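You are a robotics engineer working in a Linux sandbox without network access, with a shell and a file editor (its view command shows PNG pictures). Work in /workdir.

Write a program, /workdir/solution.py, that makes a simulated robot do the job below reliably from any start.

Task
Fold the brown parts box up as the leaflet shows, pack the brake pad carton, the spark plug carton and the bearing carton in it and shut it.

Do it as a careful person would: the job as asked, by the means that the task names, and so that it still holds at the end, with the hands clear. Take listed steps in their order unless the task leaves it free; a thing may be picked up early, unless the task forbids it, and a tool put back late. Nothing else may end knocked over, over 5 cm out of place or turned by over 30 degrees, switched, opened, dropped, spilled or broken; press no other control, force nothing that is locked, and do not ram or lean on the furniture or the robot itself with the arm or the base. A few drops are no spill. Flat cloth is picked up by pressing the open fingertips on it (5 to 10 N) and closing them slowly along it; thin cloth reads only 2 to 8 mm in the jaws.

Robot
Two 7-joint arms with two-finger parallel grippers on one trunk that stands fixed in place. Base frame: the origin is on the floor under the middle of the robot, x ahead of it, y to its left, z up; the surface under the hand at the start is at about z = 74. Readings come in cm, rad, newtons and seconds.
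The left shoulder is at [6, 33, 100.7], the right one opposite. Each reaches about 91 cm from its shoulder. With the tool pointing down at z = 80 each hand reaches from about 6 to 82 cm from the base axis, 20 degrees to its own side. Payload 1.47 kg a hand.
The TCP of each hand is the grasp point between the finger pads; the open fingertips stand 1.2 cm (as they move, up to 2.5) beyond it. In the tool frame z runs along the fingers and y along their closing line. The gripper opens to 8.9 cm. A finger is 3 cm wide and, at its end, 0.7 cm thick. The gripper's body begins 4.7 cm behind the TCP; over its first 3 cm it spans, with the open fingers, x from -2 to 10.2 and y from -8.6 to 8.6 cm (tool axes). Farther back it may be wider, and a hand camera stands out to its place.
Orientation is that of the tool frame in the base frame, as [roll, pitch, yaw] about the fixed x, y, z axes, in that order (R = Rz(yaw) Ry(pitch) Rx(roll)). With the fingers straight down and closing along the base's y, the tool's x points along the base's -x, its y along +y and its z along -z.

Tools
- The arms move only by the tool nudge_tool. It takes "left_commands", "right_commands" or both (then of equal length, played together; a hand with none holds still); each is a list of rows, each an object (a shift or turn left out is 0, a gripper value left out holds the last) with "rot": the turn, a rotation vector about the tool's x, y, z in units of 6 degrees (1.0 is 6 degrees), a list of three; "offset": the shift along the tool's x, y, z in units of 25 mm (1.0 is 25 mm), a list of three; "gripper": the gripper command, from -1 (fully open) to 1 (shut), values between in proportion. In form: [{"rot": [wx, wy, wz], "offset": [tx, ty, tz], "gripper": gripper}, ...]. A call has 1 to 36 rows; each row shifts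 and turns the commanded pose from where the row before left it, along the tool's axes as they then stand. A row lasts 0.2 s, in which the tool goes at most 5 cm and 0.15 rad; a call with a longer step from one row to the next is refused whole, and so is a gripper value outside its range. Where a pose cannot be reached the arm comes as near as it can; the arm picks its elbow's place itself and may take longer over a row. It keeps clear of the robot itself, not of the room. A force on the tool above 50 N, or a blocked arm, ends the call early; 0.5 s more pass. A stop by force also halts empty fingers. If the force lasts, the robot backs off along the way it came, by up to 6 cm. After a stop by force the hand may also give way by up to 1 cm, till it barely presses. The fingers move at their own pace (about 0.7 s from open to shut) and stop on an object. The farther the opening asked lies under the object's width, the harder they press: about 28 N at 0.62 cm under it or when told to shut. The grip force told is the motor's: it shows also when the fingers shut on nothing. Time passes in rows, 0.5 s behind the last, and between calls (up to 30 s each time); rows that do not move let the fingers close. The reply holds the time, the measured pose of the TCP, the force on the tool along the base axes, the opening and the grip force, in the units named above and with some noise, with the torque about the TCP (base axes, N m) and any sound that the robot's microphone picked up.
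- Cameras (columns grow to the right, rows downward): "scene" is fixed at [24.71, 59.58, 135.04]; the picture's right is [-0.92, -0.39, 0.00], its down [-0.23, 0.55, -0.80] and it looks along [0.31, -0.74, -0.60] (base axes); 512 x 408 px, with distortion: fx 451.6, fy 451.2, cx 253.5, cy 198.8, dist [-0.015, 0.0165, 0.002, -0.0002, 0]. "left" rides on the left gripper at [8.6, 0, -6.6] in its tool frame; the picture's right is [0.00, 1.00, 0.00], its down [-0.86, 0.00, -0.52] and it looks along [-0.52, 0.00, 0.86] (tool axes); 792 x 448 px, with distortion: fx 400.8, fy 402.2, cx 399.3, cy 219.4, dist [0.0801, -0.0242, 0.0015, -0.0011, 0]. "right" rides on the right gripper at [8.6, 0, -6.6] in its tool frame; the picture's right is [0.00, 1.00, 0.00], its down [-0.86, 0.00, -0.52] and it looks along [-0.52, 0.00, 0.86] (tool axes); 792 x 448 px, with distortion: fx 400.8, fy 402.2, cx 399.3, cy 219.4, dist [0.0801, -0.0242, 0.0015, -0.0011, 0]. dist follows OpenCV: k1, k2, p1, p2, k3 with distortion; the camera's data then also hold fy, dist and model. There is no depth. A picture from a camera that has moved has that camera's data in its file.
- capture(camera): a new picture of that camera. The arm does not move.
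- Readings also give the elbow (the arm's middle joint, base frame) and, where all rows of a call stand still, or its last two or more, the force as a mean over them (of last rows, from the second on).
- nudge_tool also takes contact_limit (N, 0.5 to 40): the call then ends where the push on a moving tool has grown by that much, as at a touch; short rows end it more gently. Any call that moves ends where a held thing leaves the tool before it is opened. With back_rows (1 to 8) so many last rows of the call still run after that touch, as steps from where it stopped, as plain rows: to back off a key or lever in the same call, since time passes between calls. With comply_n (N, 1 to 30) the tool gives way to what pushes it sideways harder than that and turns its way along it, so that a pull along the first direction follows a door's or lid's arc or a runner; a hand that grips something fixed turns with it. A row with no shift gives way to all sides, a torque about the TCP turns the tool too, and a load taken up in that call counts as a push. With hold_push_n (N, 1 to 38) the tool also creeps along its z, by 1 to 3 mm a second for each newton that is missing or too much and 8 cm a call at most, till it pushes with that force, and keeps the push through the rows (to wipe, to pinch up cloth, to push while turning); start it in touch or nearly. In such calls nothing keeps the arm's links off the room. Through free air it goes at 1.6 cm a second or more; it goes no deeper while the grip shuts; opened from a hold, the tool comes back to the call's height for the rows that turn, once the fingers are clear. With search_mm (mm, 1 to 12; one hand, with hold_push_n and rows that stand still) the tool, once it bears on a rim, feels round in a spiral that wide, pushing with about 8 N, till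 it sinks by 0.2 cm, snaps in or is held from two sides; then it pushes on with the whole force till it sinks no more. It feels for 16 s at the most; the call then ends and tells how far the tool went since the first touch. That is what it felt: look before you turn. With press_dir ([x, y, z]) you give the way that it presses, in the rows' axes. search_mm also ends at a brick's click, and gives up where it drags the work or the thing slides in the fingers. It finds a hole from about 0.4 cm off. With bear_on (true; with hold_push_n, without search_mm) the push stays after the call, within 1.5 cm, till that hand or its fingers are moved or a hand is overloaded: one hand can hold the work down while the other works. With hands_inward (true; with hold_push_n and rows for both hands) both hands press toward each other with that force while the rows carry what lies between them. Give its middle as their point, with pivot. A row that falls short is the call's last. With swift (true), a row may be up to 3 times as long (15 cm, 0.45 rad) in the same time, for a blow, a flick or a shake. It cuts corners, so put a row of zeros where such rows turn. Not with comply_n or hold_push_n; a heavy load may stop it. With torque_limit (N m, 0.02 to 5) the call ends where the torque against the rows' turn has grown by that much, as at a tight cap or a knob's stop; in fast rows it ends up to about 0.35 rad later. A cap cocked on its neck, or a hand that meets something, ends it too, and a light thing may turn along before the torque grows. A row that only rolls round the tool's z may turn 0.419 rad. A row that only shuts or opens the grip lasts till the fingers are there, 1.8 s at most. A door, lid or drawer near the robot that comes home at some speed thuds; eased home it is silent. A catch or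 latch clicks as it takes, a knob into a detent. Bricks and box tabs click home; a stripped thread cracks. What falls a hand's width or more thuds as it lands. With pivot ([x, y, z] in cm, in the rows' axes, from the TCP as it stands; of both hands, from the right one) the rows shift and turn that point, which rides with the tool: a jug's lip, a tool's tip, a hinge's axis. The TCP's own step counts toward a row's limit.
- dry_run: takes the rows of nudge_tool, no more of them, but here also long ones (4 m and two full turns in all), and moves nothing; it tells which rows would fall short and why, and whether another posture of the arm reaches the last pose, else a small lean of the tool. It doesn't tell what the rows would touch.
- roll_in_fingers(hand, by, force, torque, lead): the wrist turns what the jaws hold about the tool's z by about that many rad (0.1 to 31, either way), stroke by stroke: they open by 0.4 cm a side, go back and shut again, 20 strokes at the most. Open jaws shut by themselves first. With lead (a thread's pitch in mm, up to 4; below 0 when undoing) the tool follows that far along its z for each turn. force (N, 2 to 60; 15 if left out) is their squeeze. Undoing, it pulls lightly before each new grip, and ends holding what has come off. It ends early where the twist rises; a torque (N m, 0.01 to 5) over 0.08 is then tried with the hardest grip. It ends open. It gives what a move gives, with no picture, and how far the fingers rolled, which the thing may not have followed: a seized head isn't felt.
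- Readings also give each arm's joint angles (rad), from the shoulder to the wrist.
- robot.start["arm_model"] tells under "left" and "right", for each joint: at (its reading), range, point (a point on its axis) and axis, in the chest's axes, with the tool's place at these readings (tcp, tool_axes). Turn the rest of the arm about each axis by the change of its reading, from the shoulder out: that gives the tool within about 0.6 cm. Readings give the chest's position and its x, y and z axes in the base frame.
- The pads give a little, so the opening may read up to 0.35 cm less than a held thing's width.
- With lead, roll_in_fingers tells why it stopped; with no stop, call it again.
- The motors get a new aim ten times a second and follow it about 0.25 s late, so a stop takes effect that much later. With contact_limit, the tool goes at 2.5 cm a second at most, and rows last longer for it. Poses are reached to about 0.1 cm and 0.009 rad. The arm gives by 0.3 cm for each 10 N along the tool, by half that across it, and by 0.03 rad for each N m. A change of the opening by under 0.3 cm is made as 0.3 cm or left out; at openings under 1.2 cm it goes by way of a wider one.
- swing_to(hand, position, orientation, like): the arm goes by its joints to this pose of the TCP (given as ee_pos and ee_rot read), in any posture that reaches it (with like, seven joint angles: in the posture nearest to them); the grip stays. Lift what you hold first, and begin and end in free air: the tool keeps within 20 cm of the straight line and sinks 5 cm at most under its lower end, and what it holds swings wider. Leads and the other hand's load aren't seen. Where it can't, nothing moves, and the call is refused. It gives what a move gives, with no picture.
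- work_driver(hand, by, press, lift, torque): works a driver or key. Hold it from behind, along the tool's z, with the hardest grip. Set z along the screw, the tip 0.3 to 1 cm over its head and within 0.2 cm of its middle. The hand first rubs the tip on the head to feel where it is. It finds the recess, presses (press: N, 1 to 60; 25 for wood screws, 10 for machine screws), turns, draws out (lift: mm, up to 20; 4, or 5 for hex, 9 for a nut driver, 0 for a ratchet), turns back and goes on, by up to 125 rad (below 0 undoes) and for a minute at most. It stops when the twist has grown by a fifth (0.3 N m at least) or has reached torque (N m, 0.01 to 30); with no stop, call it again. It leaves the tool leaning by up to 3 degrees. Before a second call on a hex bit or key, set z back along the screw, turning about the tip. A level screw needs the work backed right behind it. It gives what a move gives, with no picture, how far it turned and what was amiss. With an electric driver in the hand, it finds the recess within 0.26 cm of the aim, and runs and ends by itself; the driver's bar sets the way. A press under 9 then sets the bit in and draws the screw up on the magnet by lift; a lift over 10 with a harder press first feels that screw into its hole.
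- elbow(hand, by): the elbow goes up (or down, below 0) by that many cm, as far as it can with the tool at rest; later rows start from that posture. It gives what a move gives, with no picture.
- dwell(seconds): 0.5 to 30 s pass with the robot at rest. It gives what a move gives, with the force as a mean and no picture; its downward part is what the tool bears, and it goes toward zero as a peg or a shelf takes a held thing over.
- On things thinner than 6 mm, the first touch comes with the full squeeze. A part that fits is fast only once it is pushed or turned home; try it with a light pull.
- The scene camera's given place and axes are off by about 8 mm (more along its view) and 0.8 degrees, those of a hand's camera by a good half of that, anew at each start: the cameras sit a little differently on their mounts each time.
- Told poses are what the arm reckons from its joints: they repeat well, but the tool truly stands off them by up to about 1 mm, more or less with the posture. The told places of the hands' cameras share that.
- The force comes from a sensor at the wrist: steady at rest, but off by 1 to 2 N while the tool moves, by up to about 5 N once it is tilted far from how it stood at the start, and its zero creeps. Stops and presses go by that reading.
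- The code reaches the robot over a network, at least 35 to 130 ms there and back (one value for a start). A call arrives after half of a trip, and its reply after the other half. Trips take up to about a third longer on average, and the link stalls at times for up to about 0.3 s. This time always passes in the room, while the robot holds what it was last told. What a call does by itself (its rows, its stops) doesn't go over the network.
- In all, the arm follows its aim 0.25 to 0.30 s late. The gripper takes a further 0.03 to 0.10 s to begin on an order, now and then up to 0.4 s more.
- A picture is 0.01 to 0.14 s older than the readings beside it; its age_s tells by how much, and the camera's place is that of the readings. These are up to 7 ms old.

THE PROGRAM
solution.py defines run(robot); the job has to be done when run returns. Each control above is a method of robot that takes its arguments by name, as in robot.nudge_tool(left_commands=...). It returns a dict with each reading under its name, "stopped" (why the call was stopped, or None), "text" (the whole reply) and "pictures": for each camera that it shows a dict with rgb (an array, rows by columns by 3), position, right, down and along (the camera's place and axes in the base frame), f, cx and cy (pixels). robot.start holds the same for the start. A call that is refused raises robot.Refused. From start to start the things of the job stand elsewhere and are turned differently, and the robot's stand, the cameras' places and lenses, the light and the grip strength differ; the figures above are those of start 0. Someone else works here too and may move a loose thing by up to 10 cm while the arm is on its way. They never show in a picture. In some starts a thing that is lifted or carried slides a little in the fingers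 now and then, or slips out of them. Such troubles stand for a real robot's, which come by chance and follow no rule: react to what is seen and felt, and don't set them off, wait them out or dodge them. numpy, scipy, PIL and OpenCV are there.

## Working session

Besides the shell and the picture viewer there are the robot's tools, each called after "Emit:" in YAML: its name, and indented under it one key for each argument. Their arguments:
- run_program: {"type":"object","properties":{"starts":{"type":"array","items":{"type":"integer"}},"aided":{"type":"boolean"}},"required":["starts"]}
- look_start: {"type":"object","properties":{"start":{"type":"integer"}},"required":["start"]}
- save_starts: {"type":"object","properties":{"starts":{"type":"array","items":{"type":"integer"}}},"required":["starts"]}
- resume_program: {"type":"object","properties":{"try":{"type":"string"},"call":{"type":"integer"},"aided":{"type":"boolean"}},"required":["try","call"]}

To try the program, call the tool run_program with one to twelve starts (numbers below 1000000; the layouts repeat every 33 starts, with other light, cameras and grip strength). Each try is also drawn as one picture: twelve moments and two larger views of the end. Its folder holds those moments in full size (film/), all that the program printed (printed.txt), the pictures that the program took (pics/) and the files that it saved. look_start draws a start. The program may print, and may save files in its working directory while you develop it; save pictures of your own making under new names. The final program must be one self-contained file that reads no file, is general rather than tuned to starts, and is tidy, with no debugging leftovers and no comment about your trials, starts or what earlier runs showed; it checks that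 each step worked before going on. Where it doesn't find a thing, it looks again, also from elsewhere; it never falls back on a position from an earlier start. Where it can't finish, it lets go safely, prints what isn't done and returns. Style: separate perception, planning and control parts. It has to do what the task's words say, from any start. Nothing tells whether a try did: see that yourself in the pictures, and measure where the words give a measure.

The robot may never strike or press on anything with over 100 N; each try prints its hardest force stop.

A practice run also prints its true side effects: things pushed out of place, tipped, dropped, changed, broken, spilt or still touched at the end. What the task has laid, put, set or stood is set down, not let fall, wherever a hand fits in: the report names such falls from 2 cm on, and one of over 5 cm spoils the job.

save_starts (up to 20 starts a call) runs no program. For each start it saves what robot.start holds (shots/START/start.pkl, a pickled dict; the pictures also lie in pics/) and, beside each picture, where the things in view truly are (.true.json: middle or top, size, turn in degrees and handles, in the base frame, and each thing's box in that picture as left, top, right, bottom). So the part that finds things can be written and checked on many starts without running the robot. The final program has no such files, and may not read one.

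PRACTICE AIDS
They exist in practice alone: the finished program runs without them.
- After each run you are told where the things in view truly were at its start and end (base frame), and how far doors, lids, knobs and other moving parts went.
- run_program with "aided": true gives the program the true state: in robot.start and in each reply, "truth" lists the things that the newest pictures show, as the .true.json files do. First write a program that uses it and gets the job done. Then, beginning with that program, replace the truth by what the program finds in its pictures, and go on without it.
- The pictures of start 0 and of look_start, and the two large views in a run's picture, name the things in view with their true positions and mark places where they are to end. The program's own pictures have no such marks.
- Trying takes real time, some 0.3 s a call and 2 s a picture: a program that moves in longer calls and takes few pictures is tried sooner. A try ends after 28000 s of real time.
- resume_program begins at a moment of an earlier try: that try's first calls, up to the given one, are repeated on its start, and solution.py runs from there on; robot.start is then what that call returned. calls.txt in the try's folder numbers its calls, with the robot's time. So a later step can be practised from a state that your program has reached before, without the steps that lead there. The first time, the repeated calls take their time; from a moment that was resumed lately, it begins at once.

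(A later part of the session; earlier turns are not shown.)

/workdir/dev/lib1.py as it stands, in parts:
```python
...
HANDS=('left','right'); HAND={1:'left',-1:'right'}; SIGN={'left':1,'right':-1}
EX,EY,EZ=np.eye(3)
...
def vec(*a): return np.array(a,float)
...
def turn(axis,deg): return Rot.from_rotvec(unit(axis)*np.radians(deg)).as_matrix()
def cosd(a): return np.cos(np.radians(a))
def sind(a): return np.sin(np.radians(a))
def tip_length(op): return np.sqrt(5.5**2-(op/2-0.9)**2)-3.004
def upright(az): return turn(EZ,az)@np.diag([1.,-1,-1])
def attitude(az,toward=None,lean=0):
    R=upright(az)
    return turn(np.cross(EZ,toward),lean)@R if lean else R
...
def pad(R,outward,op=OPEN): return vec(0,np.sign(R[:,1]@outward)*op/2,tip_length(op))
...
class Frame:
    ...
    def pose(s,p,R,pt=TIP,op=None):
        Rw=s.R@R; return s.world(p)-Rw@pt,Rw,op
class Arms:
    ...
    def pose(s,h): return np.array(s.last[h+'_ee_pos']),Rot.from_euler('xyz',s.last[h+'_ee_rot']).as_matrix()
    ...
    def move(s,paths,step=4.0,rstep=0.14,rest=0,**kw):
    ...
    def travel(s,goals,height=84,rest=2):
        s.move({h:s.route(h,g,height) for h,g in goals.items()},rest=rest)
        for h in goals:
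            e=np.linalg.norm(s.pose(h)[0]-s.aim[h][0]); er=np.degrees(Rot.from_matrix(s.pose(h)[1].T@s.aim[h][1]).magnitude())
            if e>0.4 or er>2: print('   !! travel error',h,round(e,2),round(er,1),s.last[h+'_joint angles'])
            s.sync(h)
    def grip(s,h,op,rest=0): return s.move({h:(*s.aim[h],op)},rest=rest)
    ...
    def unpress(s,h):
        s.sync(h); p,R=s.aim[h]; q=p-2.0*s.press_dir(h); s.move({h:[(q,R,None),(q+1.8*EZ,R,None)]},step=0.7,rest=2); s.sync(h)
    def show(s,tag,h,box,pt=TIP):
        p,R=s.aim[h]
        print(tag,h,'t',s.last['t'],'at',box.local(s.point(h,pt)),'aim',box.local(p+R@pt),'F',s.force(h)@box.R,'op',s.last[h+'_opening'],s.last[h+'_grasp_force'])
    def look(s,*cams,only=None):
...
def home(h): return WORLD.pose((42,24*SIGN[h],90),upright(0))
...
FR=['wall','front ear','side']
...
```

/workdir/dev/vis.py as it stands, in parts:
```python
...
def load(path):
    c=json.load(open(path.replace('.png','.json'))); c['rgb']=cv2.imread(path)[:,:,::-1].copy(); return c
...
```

```bash
cd /workdir; ls; ls dev runs; cat dev/lib1.py
```

```text
dev
pics
runs
shots
solution.py
start0
dev:
e.py
lib0.py
lib1.py
mont.py
vis.py

runs:
002_start0
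003_start0
004_start0
005_start0
006_start0
007_start10
007_start12
007_start2
007_start8
008_start12
009_start12
010_start12
011_start12
012_start12
013_start12
014_start12
015_start12
016_start12
017_start12
import numpy as np, cv2, json
from scipy.spatial.transform import Rotation as Rot
np.set_printoptions(precision=2,suppress=True,linewidth=200)
HANDS=('left','right'); HAND={1:'left',-1:'right'}; SIGN={'left':1,'right':-1}
EX,EY,EZ=np.eye(3)
OPEN=8.89
def vec(*a): return np.array(a,float)
def unit(v): return np.asarray(v,float)/np.linalg.norm(v)
def turn(axis,deg): return Rot.from_rotvec(unit(axis)*np.radians(deg)).as_matrix()
def cosd(a): return np.cos(np.radians(a))
def sind(a): return np.sin(np.radians(a))
def tip_length(op): return np.sqrt(5.5**2-(op/2-0.9)**2)-3.004
def upright(az): return turn(EZ,az)@np.diag([1.,-1,-1])
def attitude(az,toward=None,lean=0):
    R=upright(az)
    return turn(np.cross(EZ,toward),lean)@R if lean else R
def split(h,R):
    up=-R[:,2]; ax=np.cross(EZ,up); n=np.linalg.norm(ax)
    tilt=ax/n*np.arctan2(n,up[2]) if n>1e-9 else np.zeros(3)
    x=Rot.from_rotvec(-tilt).apply(R[:,0]); mid=-35*SIGN[h]
    return (np.degrees(np.arctan2(x[1],x[0]))-mid+180)%360-180+mid,tilt
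def pad(R,outward,op=OPEN): return vec(0,np.sign(R[:,1]@outward)*op/2,tip_length(op))
TIP=vec(0,0,2.42)
class Frame:
    def __init__(s,o,yaw): s.o=np.array(o,float); s.yaw=yaw; s.R=turn(EZ,yaw)
    def world(s,p): return s.o+np.asarray(p,float)@s.R.T
    def local(s,p): return (np.asarray(p,float)-s.o)@s.R
    def pose(s,p,R,pt=TIP,op=None):
        Rw=s.R@R; return s.world(p)-Rw@pt,Rw,op
class Arms:
    def __init__(s,robot):
        s.r=robot; s.last=robot.start; s.aim={h:s.pose(h) for h in HANDS}; s.truth={}; s.note(robot.start)
    def note(s,r):
        for t in r.get('truth') or []: s.truth[t['name'].replace('brown parts box','').strip()]=t
    def pose(s,h): return np.array(s.last[h+'_ee_pos']),Rot.from_euler('xyz',s.last[h+'_ee_rot']).as_matrix()
    def point(s,h,pt=TIP):
        p,R=s.pose(h); return p+R@pt
    def force(s,h): return np.array(s.last[h+'_ft_force'])
    def sync(s,h): s.aim[h]=s.pose(h)
    def rows(s,h,poses,step,rstep):
        out=[]; p0,R0=s.aim[h]
        for p,R,op in poses:
            rv=Rot.from_matrix(R0.T@R).as_rotvec()
            n=max(1,int(np.ceil(max(np.linalg.norm(p-p0)/step,np.linalg.norm(rv)/rstep)-1e-6)))
            for k in range(n):
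                Rk=R0@Rot.from_rotvec(rv*k/n).as_matrix()
                row={'offset':list(Rk.T@(p-p0)/n/2.5),'rot':list(np.degrees(rv)/n/6)}
                if op is not None: row['gripper']=float(np.clip(1-2*op/OPEN,-1,1))
                out.append(row)
            p0,R0=p,R
        s.aim[h]=(p0,R0); return out
    def move(s,paths,step=4.0,rstep=0.14,rest=0,**kw):
        rows={h:s.rows(h,v if isinstance(v,list) else [v],step,rstep) for h,v in paths.items()}
        N=max(map(len,rows.values()))+rest
        for h in rows: rows[h]+=[{'offset':[0,0,0]}]*(N-len(rows[h]))
        for i in range(0,N,36):
            s.last=s.r.nudge_tool(**{h+'_commands':rows[h][i:i+36] for h in rows},**kw)
            extra=[l for l in s.last['text'].split('\n') if not l.startswith(('t:','left_','right_','chest','left joints','right joints','stops so far'))]
            if extra or s.last['stopped']: print('   >>',s.last['t'],extra or s.last['stopped'])
            if s.last['stopped']: break
        for h in rows:
            if s.last['stopped'] or 'hold_push_n' in kw: s.sync(h)
        return s.last
    def route(s,h,goal,height):
        p0,R0=s.aim[h]; p1,R1,op=goal
        a0,t0=split(h,R0); a1,t1=split(h,R1)
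        q0=vec(p0[0],p0[1],max(p0[2],height)); q1=vec(p1[0],p1[1],max(p1[2],height))
        n=int(max(np.linalg.norm(q1-q0)/4.0,(np.radians(abs(a1-a0))+np.linalg.norm(t1-t0))/0.135))+1
        way=[(q0+(q1-q0)*f,Rot.from_rotvec(t0+(t1-t0)*f).as_matrix()@upright(a0+(a1-a0)*f),op) for f in np.arange(1,n+1)/n]
        return ([(q0,R0,None)] if q0[2]>p0[2] else [])+way+([goal] if q1[2]>p1[2] else [])
    def travel(s,goals,height=84,rest=2):
        s.move({h:s.route(h,g,height) for h,g in goals.items()},rest=rest)
        for h in goals:
            e=np.linalg.norm(s.pose(h)[0]-s.aim[h][0]); er=np.degrees(Rot.from_matrix(s.pose(h)[1].T@s.aim[h][1]).magnitude())
            if e>0.4 or er>2: print('   !! travel error',h,round(e,2),round(er,1),s.last[h+'_joint angles'])
            s.sync(h)
    def grip(s,h,op,rest=0): return s.move({h:(*s.aim[h],op)},rest=rest)
    def press(s,h,F):
        d=s.press_dir(h)
        s.move({h:(*s.aim[h],None)},rest=10,hold_push_n=F,bear_on=True,press_dir=list(s.aim[h][1].T@d))
    def press_dir(s,h):
        v=vec(6,33*SIGN[h],0)-s.aim[h][0]; v[2]=0; return unit(0.45*unit(v)-EZ)
    def unpress(s,h):
        s.sync(h); p,R=s.aim[h]; q=p-2.0*s.press_dir(h); s.move({h:[(q,R,None),(q+1.8*EZ,R,None)]},step=0.7,rest=2); s.sync(h)
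    def show(s,tag,h,box,pt=TIP):
        p,R=s.aim[h]
        print(tag,h,'t',s.last['t'],'at',box.local(s.point(h,pt)),'aim',box.local(p+R@pt),'F',s.force(h)@box.R,'op',s.last[h+'_opening'],s.last[h+'_grasp_force'])
    def look(s,*cams,only=None):
        ang={}
        for c in cams:
            r=s.r.capture(camera=c); s.note(r)
            for t in r.get('truth') or []:
                n=t['name'].replace('brown parts box','').strip()
                if 'now' in t and abs(t['now'])>0.6 and (only is None or any(k in n for k in only)): ang[n.replace('right ','R').replace('left ','L')]=t['now']
                if n=='' and only is None: ang['BOX']=(t['centre'],t['yaw'],t['tilt'])
        print('   look',str(ang).replace("'",''))
    def true_box(s):
        l=np.array(s.truth['left side']['pivot']); r=np.array(s.truth['right side']['pivot']); v=l-r
        o=(l+r)/2; o[2]=74; yaw=np.degrees(np.arctan2(v[1],v[0]))-90; print('box',o,round(yaw,1))
        return Frame(o,yaw)
WORLD=Frame((0,0,0),0)
def home(h): return WORLD.pose((42,24*SIGN[h],90),upright(0))
def hold_floor(A,box,h,xy,az=0,toward=None,lean=22,F=38):
    R=attitude(az,SIGN[h]*EY if toward is None else toward,lean)
    A.travel({h:box.pose((*xy,0.9),R,op=0)},height=84)
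    A.press(h,F); A.show('bear',h,box)
def lift_edge(A,box,h,hinge,u,L,az,push=15,top=48):
    R=attitude(az,u,3); P=pad(R,u)
    at=lambda r,z: box.pose(hinge+u*r+EZ*z,R,P,OPEN)
    out=box.R@u
    A.travel({h:at(L+0.7,0.6)}); f0=A.force(h)
    z=0.05
    for k in range(8):
        A.move({h:at(L+0.7,z)},step=0.12,rest=2)
        f=(A.force(h)-f0)[2]
        if f>1.0: break
        z-=0.12
    z+=f/28-0.08
    r=L-0.8
    for k in range(4):
        A.move({h:at(r,z)},step=0.25,rest=2)
        f=(A.force(h)-f0)@out
        if f>push-1.2: break
        r-=(push-f)/14
    A.show('edge',h,box,P)
    re=(box.local(A.point(h,P))-hinge)@u; over=re-r
    A.move({h:[at(r*cosd(a),z+(re-0.5*over)*sind(a)) for a in np.linspace(0,top,int(np.radians(top)*L/0.3)+1)[1:]]},rest=2)
    A.show('top',h,box,P)
    A.move({h:[at(re*cosd(a)+0.3,z+re*sind(a)-0.2) for a in np.linspace(top-8,12,3)]+[at(L+1.0,1.2)]},step=1)
def fold_over(A,box,h,hinge,u,L,az,angle):
    def at(r,z,l,w=OPEN):
        R=attitude(az,u,l); return box.pose(hinge+u*r+EZ*z,R,pad(R,u,w),w)
    arc=lambda a: at(3.2*cosd(a),0.14+3.2*sind(a),np.interp(a,[90,150],[35,10]),np.interp(a,[60,110],[OPEN,4]))
    A.move({h:[at(L+0.9,0.4,25),at(L-0.8,0.45,25),at(L-1.4,1.0,35)]+[arc(a) for a in np.arange(40,angle,10)]+[arc(angle)]},step=0.6,rest=5)
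    A.show('over',h,box,pad(upright(az),u,4)); A.look(h,only=['side','ear'])
    A.move({h:[arc(a) for a in np.linspace(angle,70,7)]},step=1)
def fold_side(A,box,s):
    h=HAND[s]; o=HAND[-s]
    hold_floor(A,box,o,(0,-3.3*s),lean=20)
    lift_edge(A,box,h,vec(0,9.15*s,0),s*EY,4.35,0); A.look(h,only=['side'])
    fold_over(A,box,h,vec(0,9.15*s,0),s*EY,4.35,0,170); A.look(h)
def drag(A,box,s,goal):
    h=HAND[s]
    A.travel({h:box.pose((0,9.15*s,1.6),upright(0),op=5)})
    A.grip(h,0,rest=1); A.show('pinch',h,box)
    n=int(max(np.linalg.norm(goal.o-box.o)/1.5,abs(goal.yaw-box.yaw)/3))+1
    A.move({h:[Frame(box.o+(goal.o-box.o)*f,box.yaw+(goal.yaw-box.yaw)*f).pose((0,9.15*s,1.6),upright(0)) for f in np.arange(1,n+1)/n]},rest=2)
    A.grip(h,5)
def fold_ear(A,box,s,e,angle=150):
    h=HAND[s]; hinge=vec(6.83*e,9.3*s,2.3); R=upright(0)
    def at(a):
        d=vec(e*cosd(a),-s*sind(a),0); n=vec(-e*sind(a),-s*cosd(a),0)
        return box.pose(hinge+3.8*d-n*(0.14+1.45*abs(n[0])+1.3*abs(n[1])),R,op=0)
    A.travel({h:box.pose((e*10.2,s*14,2.3),R,op=0)},height=83.5)
    A.move({h:[at(a) for a in np.arange(-30,angle+1,15)]},step=1.2,rest=2); A.look(h,only=['ear','side'])
    A.move({h:[at(a) for a in np.linspace(angle,62,6)]},step=1.5); A.look(h,only=['ear','side'])
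FR=['wall','front ear','side']
def front_up(A,box,h,Y):
    az=90*SIGN[h]
    def at(x,z,l=35,w=4.6):
        R=attitude(az,-EX,l); return box.pose((x,Y,z),R,pad(R,-EX,w),w)
    arc=lambda a,r=7.6: at(-7.15-r*cosd(a),0.14+r*sind(a))
    A.travel({h:at(-18,1.5)}); A.move({h:[at(-17.6,-1.6),at(-15.2,-1.6)]+[arc(a) for a in np.arange(0,91,10)]},step=1,rest=2); A.look(h,only=FR)
    A.move({h:[arc(a) for a in (70,55,40)]+[at(-16.5,8)]},step=1.5); A.look(h,only=FR)
```

```bash
cd /workdir; cat dev/e.py; cat dev/vis.py; cat dev/mont.py; tail -30 runs/017_start12/calls.txt; ls start0 start0/pics
```

```text
def run(robot):
    A=Arms(robot); box=A.true_box()
    A.travel({h:home(h) for h in HANDS},height=90)
    fold_side(A,box,-1)
    A.unpress('left'); A.travel({'left':home('left')})
    A.look('right','left'); box=A.true_box()
    drag(A,box,-1,Frame((40,0,74),0))
    A.travel({'right':home('right')}); A.look('right','left'); box=A.true_box()
    fold_side(A,box,1)
    for e in (1,-1): fold_ear(A,box,1,e)
    A.travel({'left':home('left')}); A.unpress('right'); A.travel({'right':home('right')}); A.look('right','left'); box=A.true_box()
    hold_floor(A,box,'left',(2,3.6),F=30,lean=20)
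    for e in (1,-1): fold_ear(A,box,-1,e)
    A.look('right'); box=A.true_box()
    front_up(A,box,'right',-2.5)
    A.look('right','scene')
import numpy as np, cv2, json
def load(path):
    c=json.load(open(path.replace('.png','.json'))); c['rgb']=cv2.imread(path)[:,:,::-1].copy(); return c
def project(c,P):
    P=np.asarray(P,float)-np.array(c['position'])
    z=P@np.array(c['along']); x=P@np.array(c['right'])/z; y=P@np.array(c['down'])/z
    k1,k2,p1,p2,k3=c['dist']; r2=x*x+y*y; k=1+k1*r2+k2*r2*r2+k3*r2**3
    u=x*k+2*p1*x*y+p2*(r2+2*x*x); v=y*k+p1*(r2+2*y*y)+2*p2*x*y
    bad=(z<=0)|(r2>2.0)
    return np.stack([np.where(bad,-1e4,c['f']*u+c['cx']),np.where(bad,-1e4,c['fy']*v+c['cy'])],-1)
def rect(c,o,yaw,xr,yr,z,s=40):
    X,Y=np.meshgrid(np.arange(xr[1],xr[0],-1/s),np.arange(yr[1],yr[0],-1/s),indexing='ij')
    a=np.radians(yaw)
    P=np.stack([o[0]+X*np.cos(a)-Y*np.sin(a),o[1]+X*np.sin(a)+Y*np.cos(a),np.full_like(X,z)],-1)
    uv=project(c,P).astype(np.float32)
    return cv2.remap(c['rgb'],uv[...,0],uv[...,1],cv2.INTER_CUBIC)
def grid(im,xr,yr,s):
    im=im.copy()
    for x in range(int(np.ceil(xr[0])),int(xr[1])+1):
        r=int(round((xr[1]-x)*s)); 
        for y in range(int(np.ceil(yr[0])),int(yr[1])+1):
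            cc=int(round((yr[1]-y)*s)); cv2.circle(im,(cc,r),1,(0,0,255),-1)
        cv2.putText(im,str(x),(0,r+4),0,0.4,(255,255,255),1)
    for y in range(int(np.ceil(yr[0])),int(yr[1])+1):
        cv2.putText(im,str(y),(int((yr[1]-y)*s)-5,12),0,0.4,(255,255,255),1)
    return im
import sys,glob
from PIL import Image, ImageDraw
# usage: mont.py run cols idx...  (idx into sorted pic list without 000; or 'all')
run=sorted(glob.glob('/workdir/runs/%s*'%sys.argv[1]))[-1] if sys.argv[1]!='last' else sorted(glob.glob('/workdir/runs/*'))[-1]
fs=[f for f in sorted(glob.glob(run+'/pics/*.png'),key=lambda f:int(f.split('/')[-1].split('_')[0])) if '/000_' not in f]
cols=int(sys.argv[2])
if len(sys.argv)>3:
    sel=[]
    for a in sys.argv[3:]:
        if ':' in a: sel+=fs[slice(*[int(x) if x else None for x in a.split(':')])]
        else: sel.append(fs[int(a)])
    fs=sel
rows=(len(fs)+cols-1)//cols
sc=min(1,1800/(792*cols)) if cols>1 else 1.6
w,h=int(792*sc),int(448*sc)
W=Image.new('RGB',(w*cols,h*rows))
for i,f in enumerate(fs):
    m=Image.open(f)
    m=m.rotate(180).resize((w,h),Image.LANCZOS) if 'scene' not in f else m.resize((int(h*512/408),h),Image.LANCZOS)
    ImageDraw.Draw(m).text((2,2),f.split('/')[-1],fill=(255,255,0))
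    W.paste(m,(w*(i%cols),h*(i//cols)))
W.save('/tmp/m.png'); print(run,len(fs))
46 99.2 s nudge_tool
47 104.1 s nudge_tool
48 104.2 s capture
49 106.5 s nudge_tool
50 106.6 s capture
51 109.3 s nudge_tool
52 111.7 s nudge_tool
53 114.4 s nudge_tool
54 114.6 s capture
55 114.7 s capture
56 117.4 s nudge_tool
57 120.3 s nudge_tool
58 122.5 s nudge_tool
59 127.4 s nudge_tool
60 127.5 s capture
61 129.6 s nudge_tool
62 129.7 s capture
63 132.8 s nudge_tool
64 137.7 s nudge_tool
65 137.9 s capture
66 139.9 s nudge_tool
67 140.1 s capture
68 140.2 s capture
69 145.5 s nudge_tool
70 152.0 s nudge_tool
71 152.2 s capture
72 154.8 s nudge_tool
73 155.0 s capture
74 155.1 s capture
75 155.3 s capture
start0:
pics

start0/pics:
000_left.json
000_left.png
000_right.json
000_right.png
000_scene.json
000_scene.png
```

```bash
cd /workdir; python dev/mont.py 017 2 -4:; cat shots/12/pics/000_scene.true.json | head -c 6000; ls runs/017_start12 runs/017_start12/film
```

```text
/workdir/runs/017_start12 4
{"time_s": 0.0, "things": [{"name": "brown parts box", "centre": [48.0, -3.3, 74.1], "size": [18.3, 14.3, 0.3], "yaw": -92.0, "tilt": 0, "foot_top_z": [74.0, 74.3], "box": [215, 191, 277, 248]}, {"name": "brake pad carton", "centre": [39.2, -27.3, 75.3], "size": [8.5, 5.2, 2.6], "yaw": -164.0, "tilt": 0, "foot_top_z": [74.0, 76.6], "box": [235, 273, 268, 305]}, {"name": "brown parts box inside", "top": [48.2, -3.3, 74.3], "size": [15.6, 10.6], "yaw": -92.0}, {"name": "spark plug carton", "centre": [40.3, 28.3, 75.2], "size": [8.8, 2.4, 2.4], "yaw": -103.0, "tilt": 0, "foot_top_z": [74.0, 76.4], "box": [182, 143, 192, 158]}, {"name": "bearing carton", "centre": [48.7, 30.6, 75.0], "size": [4.8, 4.8, 2.0], "yaw": -104.0, "tilt": 0, "foot_top_z": [74.0, 76.0], "box": [200, 136, 206, 151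]}, {"name": "brown parts box right side", "centre": [47.6, -14.6, 74.1], "moves": "turns", "axis": [-1.0, 0.04, 0.0], "pivot": [47.6, -12.5, 74.1], "now": 0.0, "shut_open": [90.0, 0.0], "box": [236, 234, 282, 259]}, {"name": "brown parts box left side", "centre": [48.5, 8.0, 74.1], "moves": "turns", "axis": [1.0, -0.04, 0.0], "pivot": [48.4, 5.8, 74.1], "now": 0.0, "shut_open": [90.0, 0.0], "box": [211, 186, 244, 203]}, {"name": "brown parts box left front ear", "centre": [39.0, 8.4, 74.1], "handles": [[36.9, 7.6, 74.1]], "moves": "turns", "axis": [0.04, 1.0, 0.0], "pivot": [41.7, 8.3, 74.1], "now": -0.0, "shut_open": [90.0, 0.0], "box": [197, 194, 215, 207]}, {"name": "brown parts box right front ear", "centre": [38.0, -14.2, 74.1], "handles": [[36.0, -13.7, 74.1]], "moves": "turns", "axis": [0.04, 1.0, 0.0], "pivot": [40.7, -14.4, 74.1], "now": -0.0, "shut_open": [90.0, 0.0], "box": [220, 249, 241, 263]}, {"name": "brown parts box front wall", "centre": [38.7, -2.9, 74.1], "moves": "turns", "axis": [0.04, 1.0, 0.0], "pivot": [40.9, -3.0, 74.1], "now": -0.0, "shut_open": [90.0, 0.0], "box": [201, 204, 235, 253]}, {"name": "brown parts box wall top", "centre": [36.2, -2.8, 74.1], "moves": "turns", "axis": [0.04, 1.0, 0.0], "pivot": [36.6, -2.8, 74.1], "now": -0.0, "shut_open": [90.0, 0.0], "box": [201, 208, 221, 253]}, {"name": "brown parts box right back ear", "centre": [56.8, -15.0, 74.1], "handles": [[58.6, -14.6, 74.1]], "moves": "turns", "axis": [-0.04, -1.0, 0.0], "pivot": [54.4, -15.0, 74.1], "now": 0.0, "shut_open": [90.0, 0.0], "box": [277, 229, 294, 244]}, {"name": "brown parts box left back ear", "centre": [57.8, 7.6, 74.1], "handles": [[59.5, 6.6, 74.1]], "moves": "turns", "axis": [-0.04, -1.0, 0.0], "pivot": [55.3, 7.8, 74.1], "now": 0.0, "shut_open": [90.0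, 0.0], "box": [261, 179, 268, 187]}, {"name": "brown parts box inner wall", "centre": [33.8, -2.7, 74.1], "handles": [[32.5, -2.7, 74.1]], "moves": "turns", "axis": [0.04, 1.0, 0.0], "pivot": [35.9, -2.8, 74.1], "now": 0.0, "shut_open": [90.0, 0.0], "box": [197, 211, 220, 257]}, {"name": "brown parts box back wall", "centre": [57.3, -3.7, 74.1], "moves": "turns", "axis": [-0.04, -1.0, 0.0], "pivot": [55.2, -3.6, 74.1], "now": -0.0, "shut_open": [90.0, 0.0], "box": [260, 186, 289, 233]}, {"name": "brown parts box right lid wing", "centre": [66.0, -14.4, 74.1], "handles": [[66.9, -15.5, 74.1]], "moves": "turns", "axis": [-1.0, 0.04, 0.0], "pivot": [65.8, -12.8, 74.1], "now": 0.0, "shut_open": [90.0, 0.0], "box": [291, 216, 324, 233]}]}runs/017_start12:
calls.txt
film
film.png
pics
printed.txt
solution.py

runs/017_start12/film:
00_0s.png
01_12s.png
02_35s.png
03_46s.png
04_56s.png
05_68s.png
06_89s.png
07_99s.png
08_114s.png
09_130s.png
10_155s.png
11_155s.png
```

View /tmp/m.png

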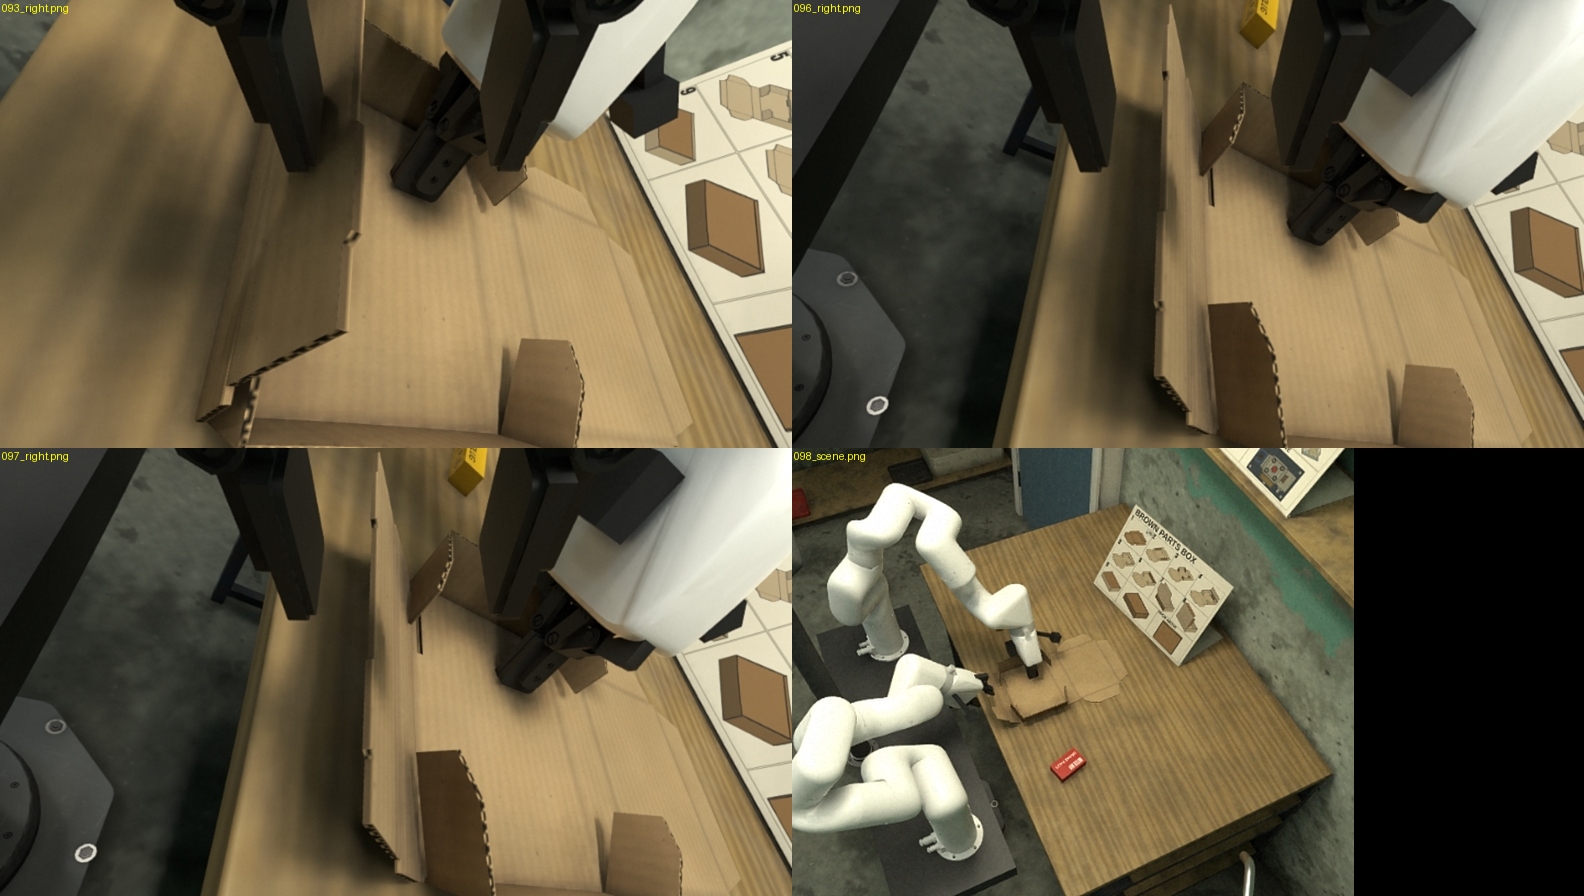

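```bash
cd /workdir; cat > dev/e.py <<'EOF'
def pinch_side(A,box,s,X=1.5):
    h=HAND[s]
    A.travel({h:box.pose((X,9.5*s,1.6),upright(0),op=5)})
    A.move({h:box.pose((X,9.15*s,1.6),upright(0),op=0)},rest=4); A.show('pinch',h,box)
def roll_top(A,box,s,w=6.0):
    h=HAND[s]; P=vec(1.43,s*w/2,tip_length(w))
    def at(x,z,yb,pitch):
        R=turn(EY,-pitch)@turn(EZ,-10*s)@attitude(0,s*EY,28)
        dy=(R@vec(0,-s*w,0))[1]
        return box.pose((x,s*yb-dy,z),R,P,w)
    def top(th,yb,r=2.6): return at(-7.1+r*sind(th)-0.14*cosd(th),4.44+r*cosd(th)+0.14*sind(th),yb,np.interp(th,[0,90],[18,0]))
    def down(th,yb,r=2.2): return at(-6.43+r*cosd(th)+0.14*sind(th),4.44-r*sind(th)+0.14*cosd(th),yb,-0.5*th)
    A.travel({h:at(-15.5,5,11,18)},height=85)
    A.move({h:[at(-11,6,11,18),top(0,11),top(20,11)]},step=0.8,rest=2); A.show('up',h,box,P); A.look(h,only=FR)
    A.move({h:[top(25,9.3)]},step=0.5,rest=2); A.show('side in',h,box,P); A.look(h,only=FR)
    A.move({h:[top(a,9.3) for a in range(35,91,11)]},step=0.5,rest=2); A.show('flat',h,box,P); A.look(h,only=FR)
    A.move({h:[down(a,9.35) for a in (10,20,30)]},step=0.5,rest=2); A.show('down',h,box,P); A.look(h,only=FR)
def squeeze(A,box,s):
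    h=HAND[s]; R=upright(90*s)
    def at(z,w): return box.pose((-7.45,3*s,z),R,pad(R,-EX,w),w)
    A.travel({h:at(6,3.6)},height=85); A.look(h,only=FR)
    for z,w in ((3,3.6),(2.2,3.0),(1.5,2.4),(1.3,1.6),(1.3,0.6)):
        A.move({h:at(z,w)},step=0.5,rest=3); A.show('sq',h,box,pad(R,EX,w)); A.look(h,only=FR)
def run(robot):
    A=Arms(robot); box=Frame((40.05,-0.25,74),-0.3)
    A.unpress('left'); pinch_side(A,box,1); A.look('left','right'); 
    roll_top(A,box,-1)
    A.grip('left',4); A.look('right',only=FR)
    squeeze(A,box,1)
    A.grip('left',4)
    A.travel({h:home(h) for h in HANDS},height=88); A.look('left','right','scene')
EOF
cat dev/lib1.py dev/e.py > solution.py
```

```text
(no output)
```

Emit:
resume_program:
  try: "017_start12"
  call: 75
  aided: true

```text
start 12: the program ran to its end; ended at 199 s after 33 calls; force stops 0; side effects: none; picture: runs/018_start12/film.png
truly, at the start (base frame, cm): brown parts box middle [48.0, -3.3, 74.1], turned -92.0 degrees; brake pad carton middle [39.2, -27.3, 75.3], turned -164.0 degrees; brown parts box inside top [48.2, -3.3, 74.3], turned -92.0 degrees; spark plug carton middle [40.3, 28.3, 75.2], turned -103.0 degrees; bearing carton middle [48.7, 30.6, 75.0], turned -104.0 degrees; brown parts box right side middle [47.6, -14.6, 74.1], turned to 0.0 degrees (shut 90.0, open 0.0); brown parts box left side middle [48.5, 8.0, 74.1], turned to 0.0 degrees (shut 90.0, open 0.0); brown parts box left front ear middle [39.0, 8.4, 74.1], turned to -0.0 degrees (shut 90.0, open 0.0); brown parts box right front ear middle [38.0, -14.2, 74.1], turned to -0.0 degrees (shut 90.0, open 0.0); brown parts box front wall middle [38.7, -2.9, 74.1], turned to -0.0 degrees (shut 90.0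, open 0.0); brown parts box wall top middle [36.2, -2.8, 74.1], turned to -0.0 degrees (shut 90.0, open 0.0); brown parts box right back ear middle [56.8, -15.0, 74.1], turned to 0.0 degrees (shut 90.0, open 0.0); brown parts box left back ear middle [57.8, 7.6, 74.1], turned to 0.0 degrees (shut 90.0, open 0.0); brown parts box inner wall middle [33.8, -2.7, 74.1], turned to 0.0 degrees (shut 90.0, open 0.0); brown parts box back wall middle [57.3, -3.7, 74.1], turned to -0.0 degrees (shut 90.0, open 0.0); brown parts box right lid wing middle [66.0, -14.4, 74.1], turned to 0.0 degrees (shut 90.0, open 0.0)
truly, at the end (base frame, cm): brown parts box middle [38.6, 0.2, 74.2], turned -90.0 degrees; brake pad carton middle [39.2, -27.3, 75.3], turned -164.0 degrees; brown parts box inside top [38.8, 0.2, 74.3], turned -90.0 degrees; spark plug carton middle [40.3, 28.3, 75.2], turned -103.0 degrees; bearing carton middle [48.7, 30.6, 75.0], turned -104.0 degrees; brown parts box left side middle [38.6, 9.8, 76.3], turned to 80.0 degrees (shut 90.0, open 0.0); brown parts box right side middle [38.6, -9.2, 76.3], turned to 81.8 degrees (shut 90.0, open 0.0); brown parts box left back ear middle [46.0, 7.4, 76.7], turned to 75.1 degrees (shut 90.0, open 0.0); brown parts box right back ear middle [46.1, -6.9, 76.6], turned to 73.9 degrees (shut 90.0, open 0.0); brown parts box left front ear middle [30.8, 7.2, 76.7], turned to 70.2 degrees (shut 90.0, open 0.0); brown parts box right front ear middle [31.1, -6.7, 76.6], turned to 74.9 degrees (shut 90.0, open 0.0); brown parts box left lid wing middle [57.0, 10.6, 74.2], turned to 0.0 degrees (shut 90.0, open 0.0); brown parts box right lid wing middle [57.0, -10.0, 74.2], turned to 0.1 degrees (shut 90.0, open 0.0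); brown parts box back wall middle [47.9, 0.3, 74.2], turned to -0.0 degrees (shut 90.0, open 0.0); brown parts box front wall middle [29.6, 0.2, 75.3], turned to 32.5 degrees (shut 90.0, open 0.0); brown parts box wall top middle [27.5, 0.2, 76.7], turned to 0.8 degrees (shut 90.0, open 0.0)
truly, parts that move: brown parts box right side turns from 90 (shut) to 0 (open) degrees: 0 at the start, 0 to 153.8 on the way, 81.8 at the end; brown parts box left side turns from 90 (shut) to 0 (open) degrees: 0 at the start, 0 to 156.1 on the way, 80 at the end; brown parts box left front ear turns from 90 (shut) to 0 (open) degrees: -0 at the start, -61 to 142.9 on the way, 70.2 at the end; brown parts box right front ear turns from 90 (shut) to 0 (open) degrees: -0 at the start, -52.7 to 142.3 on the way, 74.9 at the end; brown parts box front wall turns from 90 (shut) to 0 (open) degrees: -0 at the start, -0 to 85.4 on the way, 32.5 at the end; brown parts box wall top turns from 90 (shut) to 0 (open) degrees: -0 at the start, -0 to 6.8 on the way, 0.8 at the end; brown parts box right back ear turns from 90 (shut) to 0 (open) degrees: 0 at the start, -52.6 to 140.8 on the way, 73.9 at the end; brown parts box left back ear turns from 90 (shut) to 0 (open) degrees: 0 at the start, -60.9 to 142.9 on the way, 75.1 at the end
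meet the robot's body; short by 0.2 cm and 0.052 rad)"]
   !! travel error right 5.78 8.7 [1.166, -0.714, -0.702, 3.163, -0.974, 0.195, 1.335]
up right t 171.1 at [-6.29 -5.8   6.94] aim [-6.34 -5.78  6.93] F [-0.3  0.5  0. ] op 6.0 0.1
   look {Lside: 89.6, Rfront ear: 74.9, Rside: 75.1, Lfront ear: 85.0, wall top: 0.8, front wall: 35.1, inner wall: 0.9}
side in right t 173.2 at [-6.09 -4.11  6.89] aim [-6.13 -4.08  6.86] F [-0.79 -1.2   2.6 ] op 6.04 0.3
   look {Lside: 89.6, Rfront ear: 82.3, Rside: 87.7, Lfront ear: 85.0, wall top: 0.8, front wall: 35.1, inner wall: 0.9}
flat right t 175.6 at [-4.5  -4.13  4.54] aim [-4.5  -4.08  4.58] F [-0.1 -0.6  0.4] op 6.04 0.5
   look {Lside: 89.7, Rfront ear: 77.9, Rside: 84.6, Lfront ear: 85.0, front wall: 35.0, wall top: 0.8, inner wall: 0.9}
down right t 177.4 at [-4.42 -4.12  3.44] aim [-4.45 -4.13  3.46] F [ 0.1 -0.3  0.9] op 6.0 0.1
   look {Lside: 89.6, Rfront ear: 75.1, Rside: 81.8, Lfront ear: 85.0, front wall: 35.0, wall top: 0.8, inner wall: 0.9}
   look {Lside: 82.6, Rfront ear: 75.1, Rside: 81.8, front wall: 35.0, Lfront ear: 75.2, wall top: 0.8, inner wall: 0.9}
   look {Rfront ear: 75.1, Rside: 81.8, Lfront ear: 75.2, wall top: 0.8, front wall: 35.0, inner wall: 0.9, Lside: 82.6}
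sq left t 185.7 at [-3.84  3.01  2.97] aim [-3.85  3.    3.  ] F [-0.1  0.4  0.1] op 3.6 0.1
   look {Rfront ear: 75.0, Lfront ear: 74.0, Rside: 81.8, front wall: 32.8, wall top: 0.8, inner wall: 0.9, Lside: 82.5}
sq left t 187.5 at [-4.39  3.01  2.16] aim [-4.45  3.    2.2 ] F [-0.   0.2  0.3] op 3.0 0.1
   look {Rfront ear: 75.0, Lfront ear: 74.0, Rside: 81.8, front wall: 32.8, wall top: 0.8, inner wall: 0.9, Lside: 82.5}
sq left t 189.4 at [-5.02  2.99  1.47] aim [-5.05  3.    1.5 ] F [-0.1  0.3  0. ] op 2.4 0.1
   look {Rfront ear: 75.0, Lfront ear: 73.8, front wall: 32.8, Rside: 81.8, wall top: 0.8, inner wall: 0.9, Lside: 82.4}
sq left t 191.0 at [-5.8   3.05  1.25] aim [-5.85  3.    1.3 ] F [-0.   0.2  0. ] op 1.6 0.1
   look {Rfront ear: 75.0, Lfront ear: 73.8, front wall: 32.8, Rside: 81.8, wall top: 0.8, inner wall: 0.9, Lside: 82.4}
sq left t 192.8 at [-6.79  2.99  1.27] aim [-6.85  3.    1.3 ] F [0.2 0.4 0.1] op 0.6 0.1
   look {Rfront ear: 75.0, Lfront ear: 73.8, front wall: 32.8, wall top: 0.8, Rside: 81.8, inner wall: 0.9, Lside: 82.4}
   look {BOX: ([38.6, 0.2, 74.2], -90.0, 0), Lside: 80.0, Rside: 81.8, Lback ear: 75.1, Rback ear: 73.9, Lfront ear: 70.2, Rfront ear: 74.9, front wall: 32.5, wall top: 0.8}
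```

```bash
cd /workdir; head -12 runs/018_start12/printed.txt | cut -c1-900; python - <<'EOF'
import pickle
s=pickle.load(open('shots/12/start.pkl','rb'))
import pprint; pprint.pprint(s['arm_model'],width=200,compact=True)
EOF
```

```text
pinch left t 161.7 at [1.44 9.16 1.61] aim [1.5  9.15 1.6 ] F [-0.   0.3  0.3] op 0.28 24.8
   look {BOX: ([40.0, -0.2, 74.2], -90.0, 0), Lside: 89.7, Lback ear: 75.3, inner wall: 1.4, Lfront ear: 85.1, wall top: 1.4, front wall: 35.4, Rfront ear: 74.9, Rback ear: 74.0, Rside: 75.1}
   >> 166.8 ["right hand out of reach, approached as far as the arm can: row 18 (row 18: the arm would meet the robot's body; short by 0.2 cm and 0.052 rad)"]
   !! travel error right 5.78 8.7 [1.166, -0.714, -0.702, 3.163, -0.974, 0.195, 1.335]
up right t 171.1 at [-6.29 -5.8   6.94] aim [-6.34 -5.78  6.93] F [-0.3  0.5  0. ] op 6.0 0.1
   look {Lside: 89.6, Rfront ear: 74.9, Rside: 75.1, Lfront ear: 85.0, wall top: 0.8, front wall: 35.1, inner wall: 0.9}
side in right t 173.2 at [-6.09 -4.11  6.89] aim [-6.13 -4.08  6.86] F [-0.79 -1.2   2.6 ] op 6.04 0.3
   look {Lside: 89.6, Rfront ear: 82.3, Rside: 87.7, Lfront ear: 85.0, wall top: 0.8, front wall: 35.1, inner wall: 0.9}
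flat right t 175.6 at [-4.5  -4.13  4.54] aim [-4.5  -4.08  4.58] F [-0.1 -0.6  0.4] op 6.04 0.5
   look {Lside: 89.7, Rfront ear: 77.9, Rside: 84.6, Lfront ear: 85.0, front wall: 35.0, wall top: 0.8, inner wall: 0.9}
down right t 177.4 at [-4.42 -4.12  3.44] aim [-4.45 -4.13  3.46] F [ 0.1 -0.3  0.9] op 6.0 0.1
   look {Lside: 89.6, Rfront ear: 75.1, Rside: 81.8, Lfront ear: 85.0, front wall: 35.0, wall top: 0.8, inner wall: 0.9}
{'left': {'at': [1.40935, -0.52028, -1.00758, 2.25025, -0.46269, 1.22487, -2.50594],
          'axis': [[0.0, 0.0, -1.0], [0.987, 0.1608, 0.0], [0.0799, -0.4906, -0.8677], [0.4091, 0.8099, -0.4203], [-0.7573, 0.5583, 0.3387], [0.5933, 0.805, -0.0003], [-0.0001, 0.0005, 1.0]],
          'point': [[6.0, 33.0, 0.0], [6.0, 33.0, 0.0], [3.66, 47.38, 25.42], [8.43, 45.69, 26.82], [38.31, 27.96, 21.74], [38.31, 27.96, 21.74], [44.43, 23.45, 12.04]],
          'range': [[-3.05433, 3.05433], [-2.02458, 2.05949], [-3.05433, 3.05433], [-0.05236, 3.15905], [-3.05433, 3.05433], [-1.65806, 3.10669], [-3.05433, 3.05433]],
          'slides': [False, False, False, False, False, False, False],
          'tcp': [44.43, 23.44, -2.94],
          'tool_axes': [[-1.0, -0.0005, -0.0001], [-0.0005, 1.0, -0.0005], [0.0001, -0.0005, -1.0]]},
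 'right': {'at': [0.58137, -0.10908, -0.06737, 1.99945, -0.00785, 1.25088, -2.62532],
           'axis': [[0.0, 0.0, 1.0], [-0.5492, 0.8357, 0.0], [-0.0909, -0.0597, 0.9941], [-0.492, 0.8706, 0.0073], [0.8253, 0.4691, -0.3144], [-0.4941, 0.8694, -0.0001], [0.0001, 0.0, -1.0]],
           'point': [[6.0, -33.0, 0.0], [6.0, -33.0, 0.0], [3.34, -34.75, 29.13], [7.88, -32.19, 29.7], [38.3, -14.97, 26.28], [38.3, -14.97, 26.28], [44.9, -11.21, 16.58]],
           'range': [[-3.05433, 3.05433], [-2.02458, 2.05949], [-3.05433, 3.05433], [-0.05236, 3.15905], [-3.05433, 3.05433], [-1.65806, 3.10669], [-3.05433, 3.05433]],
           'slides': [False, False, False, False, False, False, False],
           'tcp': [44.91, -11.21, 1.6],
           'tool_axes': [[-1.0, -0.0006, -0.0001], [-0.0006, 1.0, 0.0], [0.0001, 0.0, -1.0]]}}
```

```bash
cd /workdir; python - <<'EOF'
s=open('dev/e.py').read()
s=s.replace("def at(x,z,yb,pitch):\n        R=turn(EY,-pitch)@turn(EZ,-10*s)@attitude(0,s*EY,28)","def at(x,z,yb,pitch,lean=28):\n        R=turn(EY,-pitch)@turn(EZ,-10*s)@attitude(0,s*EY,lean)")
s=s.replace("at(-15.5,5,11,18)","at(-17,2.8,11,0,5)").replace("[at(-11,6,11,18),","[at(-15.8,3.2,11,0,5),at(-13.5,5,11,3,12),at(-10.3,6.6,11,10,22),")
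open('dev/e.py','w').write(s)
EOF
cat dev/lib1.py dev/e.py > solution.py
cat > dev/ik.py <<'EOF'
import numpy as np, pickle
from scipy.spatial.transform import Rotation as Rot
from scipy.optimize import least_squares
S=pickle.load(open('/workdir/shots/12/start.pkl','rb')); M=S['arm_model']; CH=np.array([0,0,100.72])
def fk(h,q):
    m=M[h]; R=np.eye(3); t=np.zeros(3); pts=[]
    for a,p,d in zip(m['axis'],m['point'],np.array(q)-m['at']):
        a=np.array(a)/np.linalg.norm(a); p=np.array(p); pts.append(R@p+t+CH)
        Rj=Rot.from_rotvec(a*d).as_matrix(); t=t+R@(p-Rj@p); R=R@Rj
    return R@m['tcp']+t+CH,R@np.array(m['tool_axes']).T,np.array(pts)
def ik(h,p,R,q0=None):
    m=M[h]; q0=np.array(m['at']) if q0 is None else np.array(q0); lo,hi=np.array(m['range']).T
    def f(q):
        a,b,_=fk(h,q); return np.r_[a-p,20*Rot.from_matrix(b.T@R).as_rotvec(),0.01*(q-q0)]
    r=least_squares(f,np.clip(q0,lo+.06,hi-.06),bounds=(lo+.05,hi-.05))
    return r.x,np.linalg.norm(r.fun[:6])
EOF
```

```text
(no output)
```

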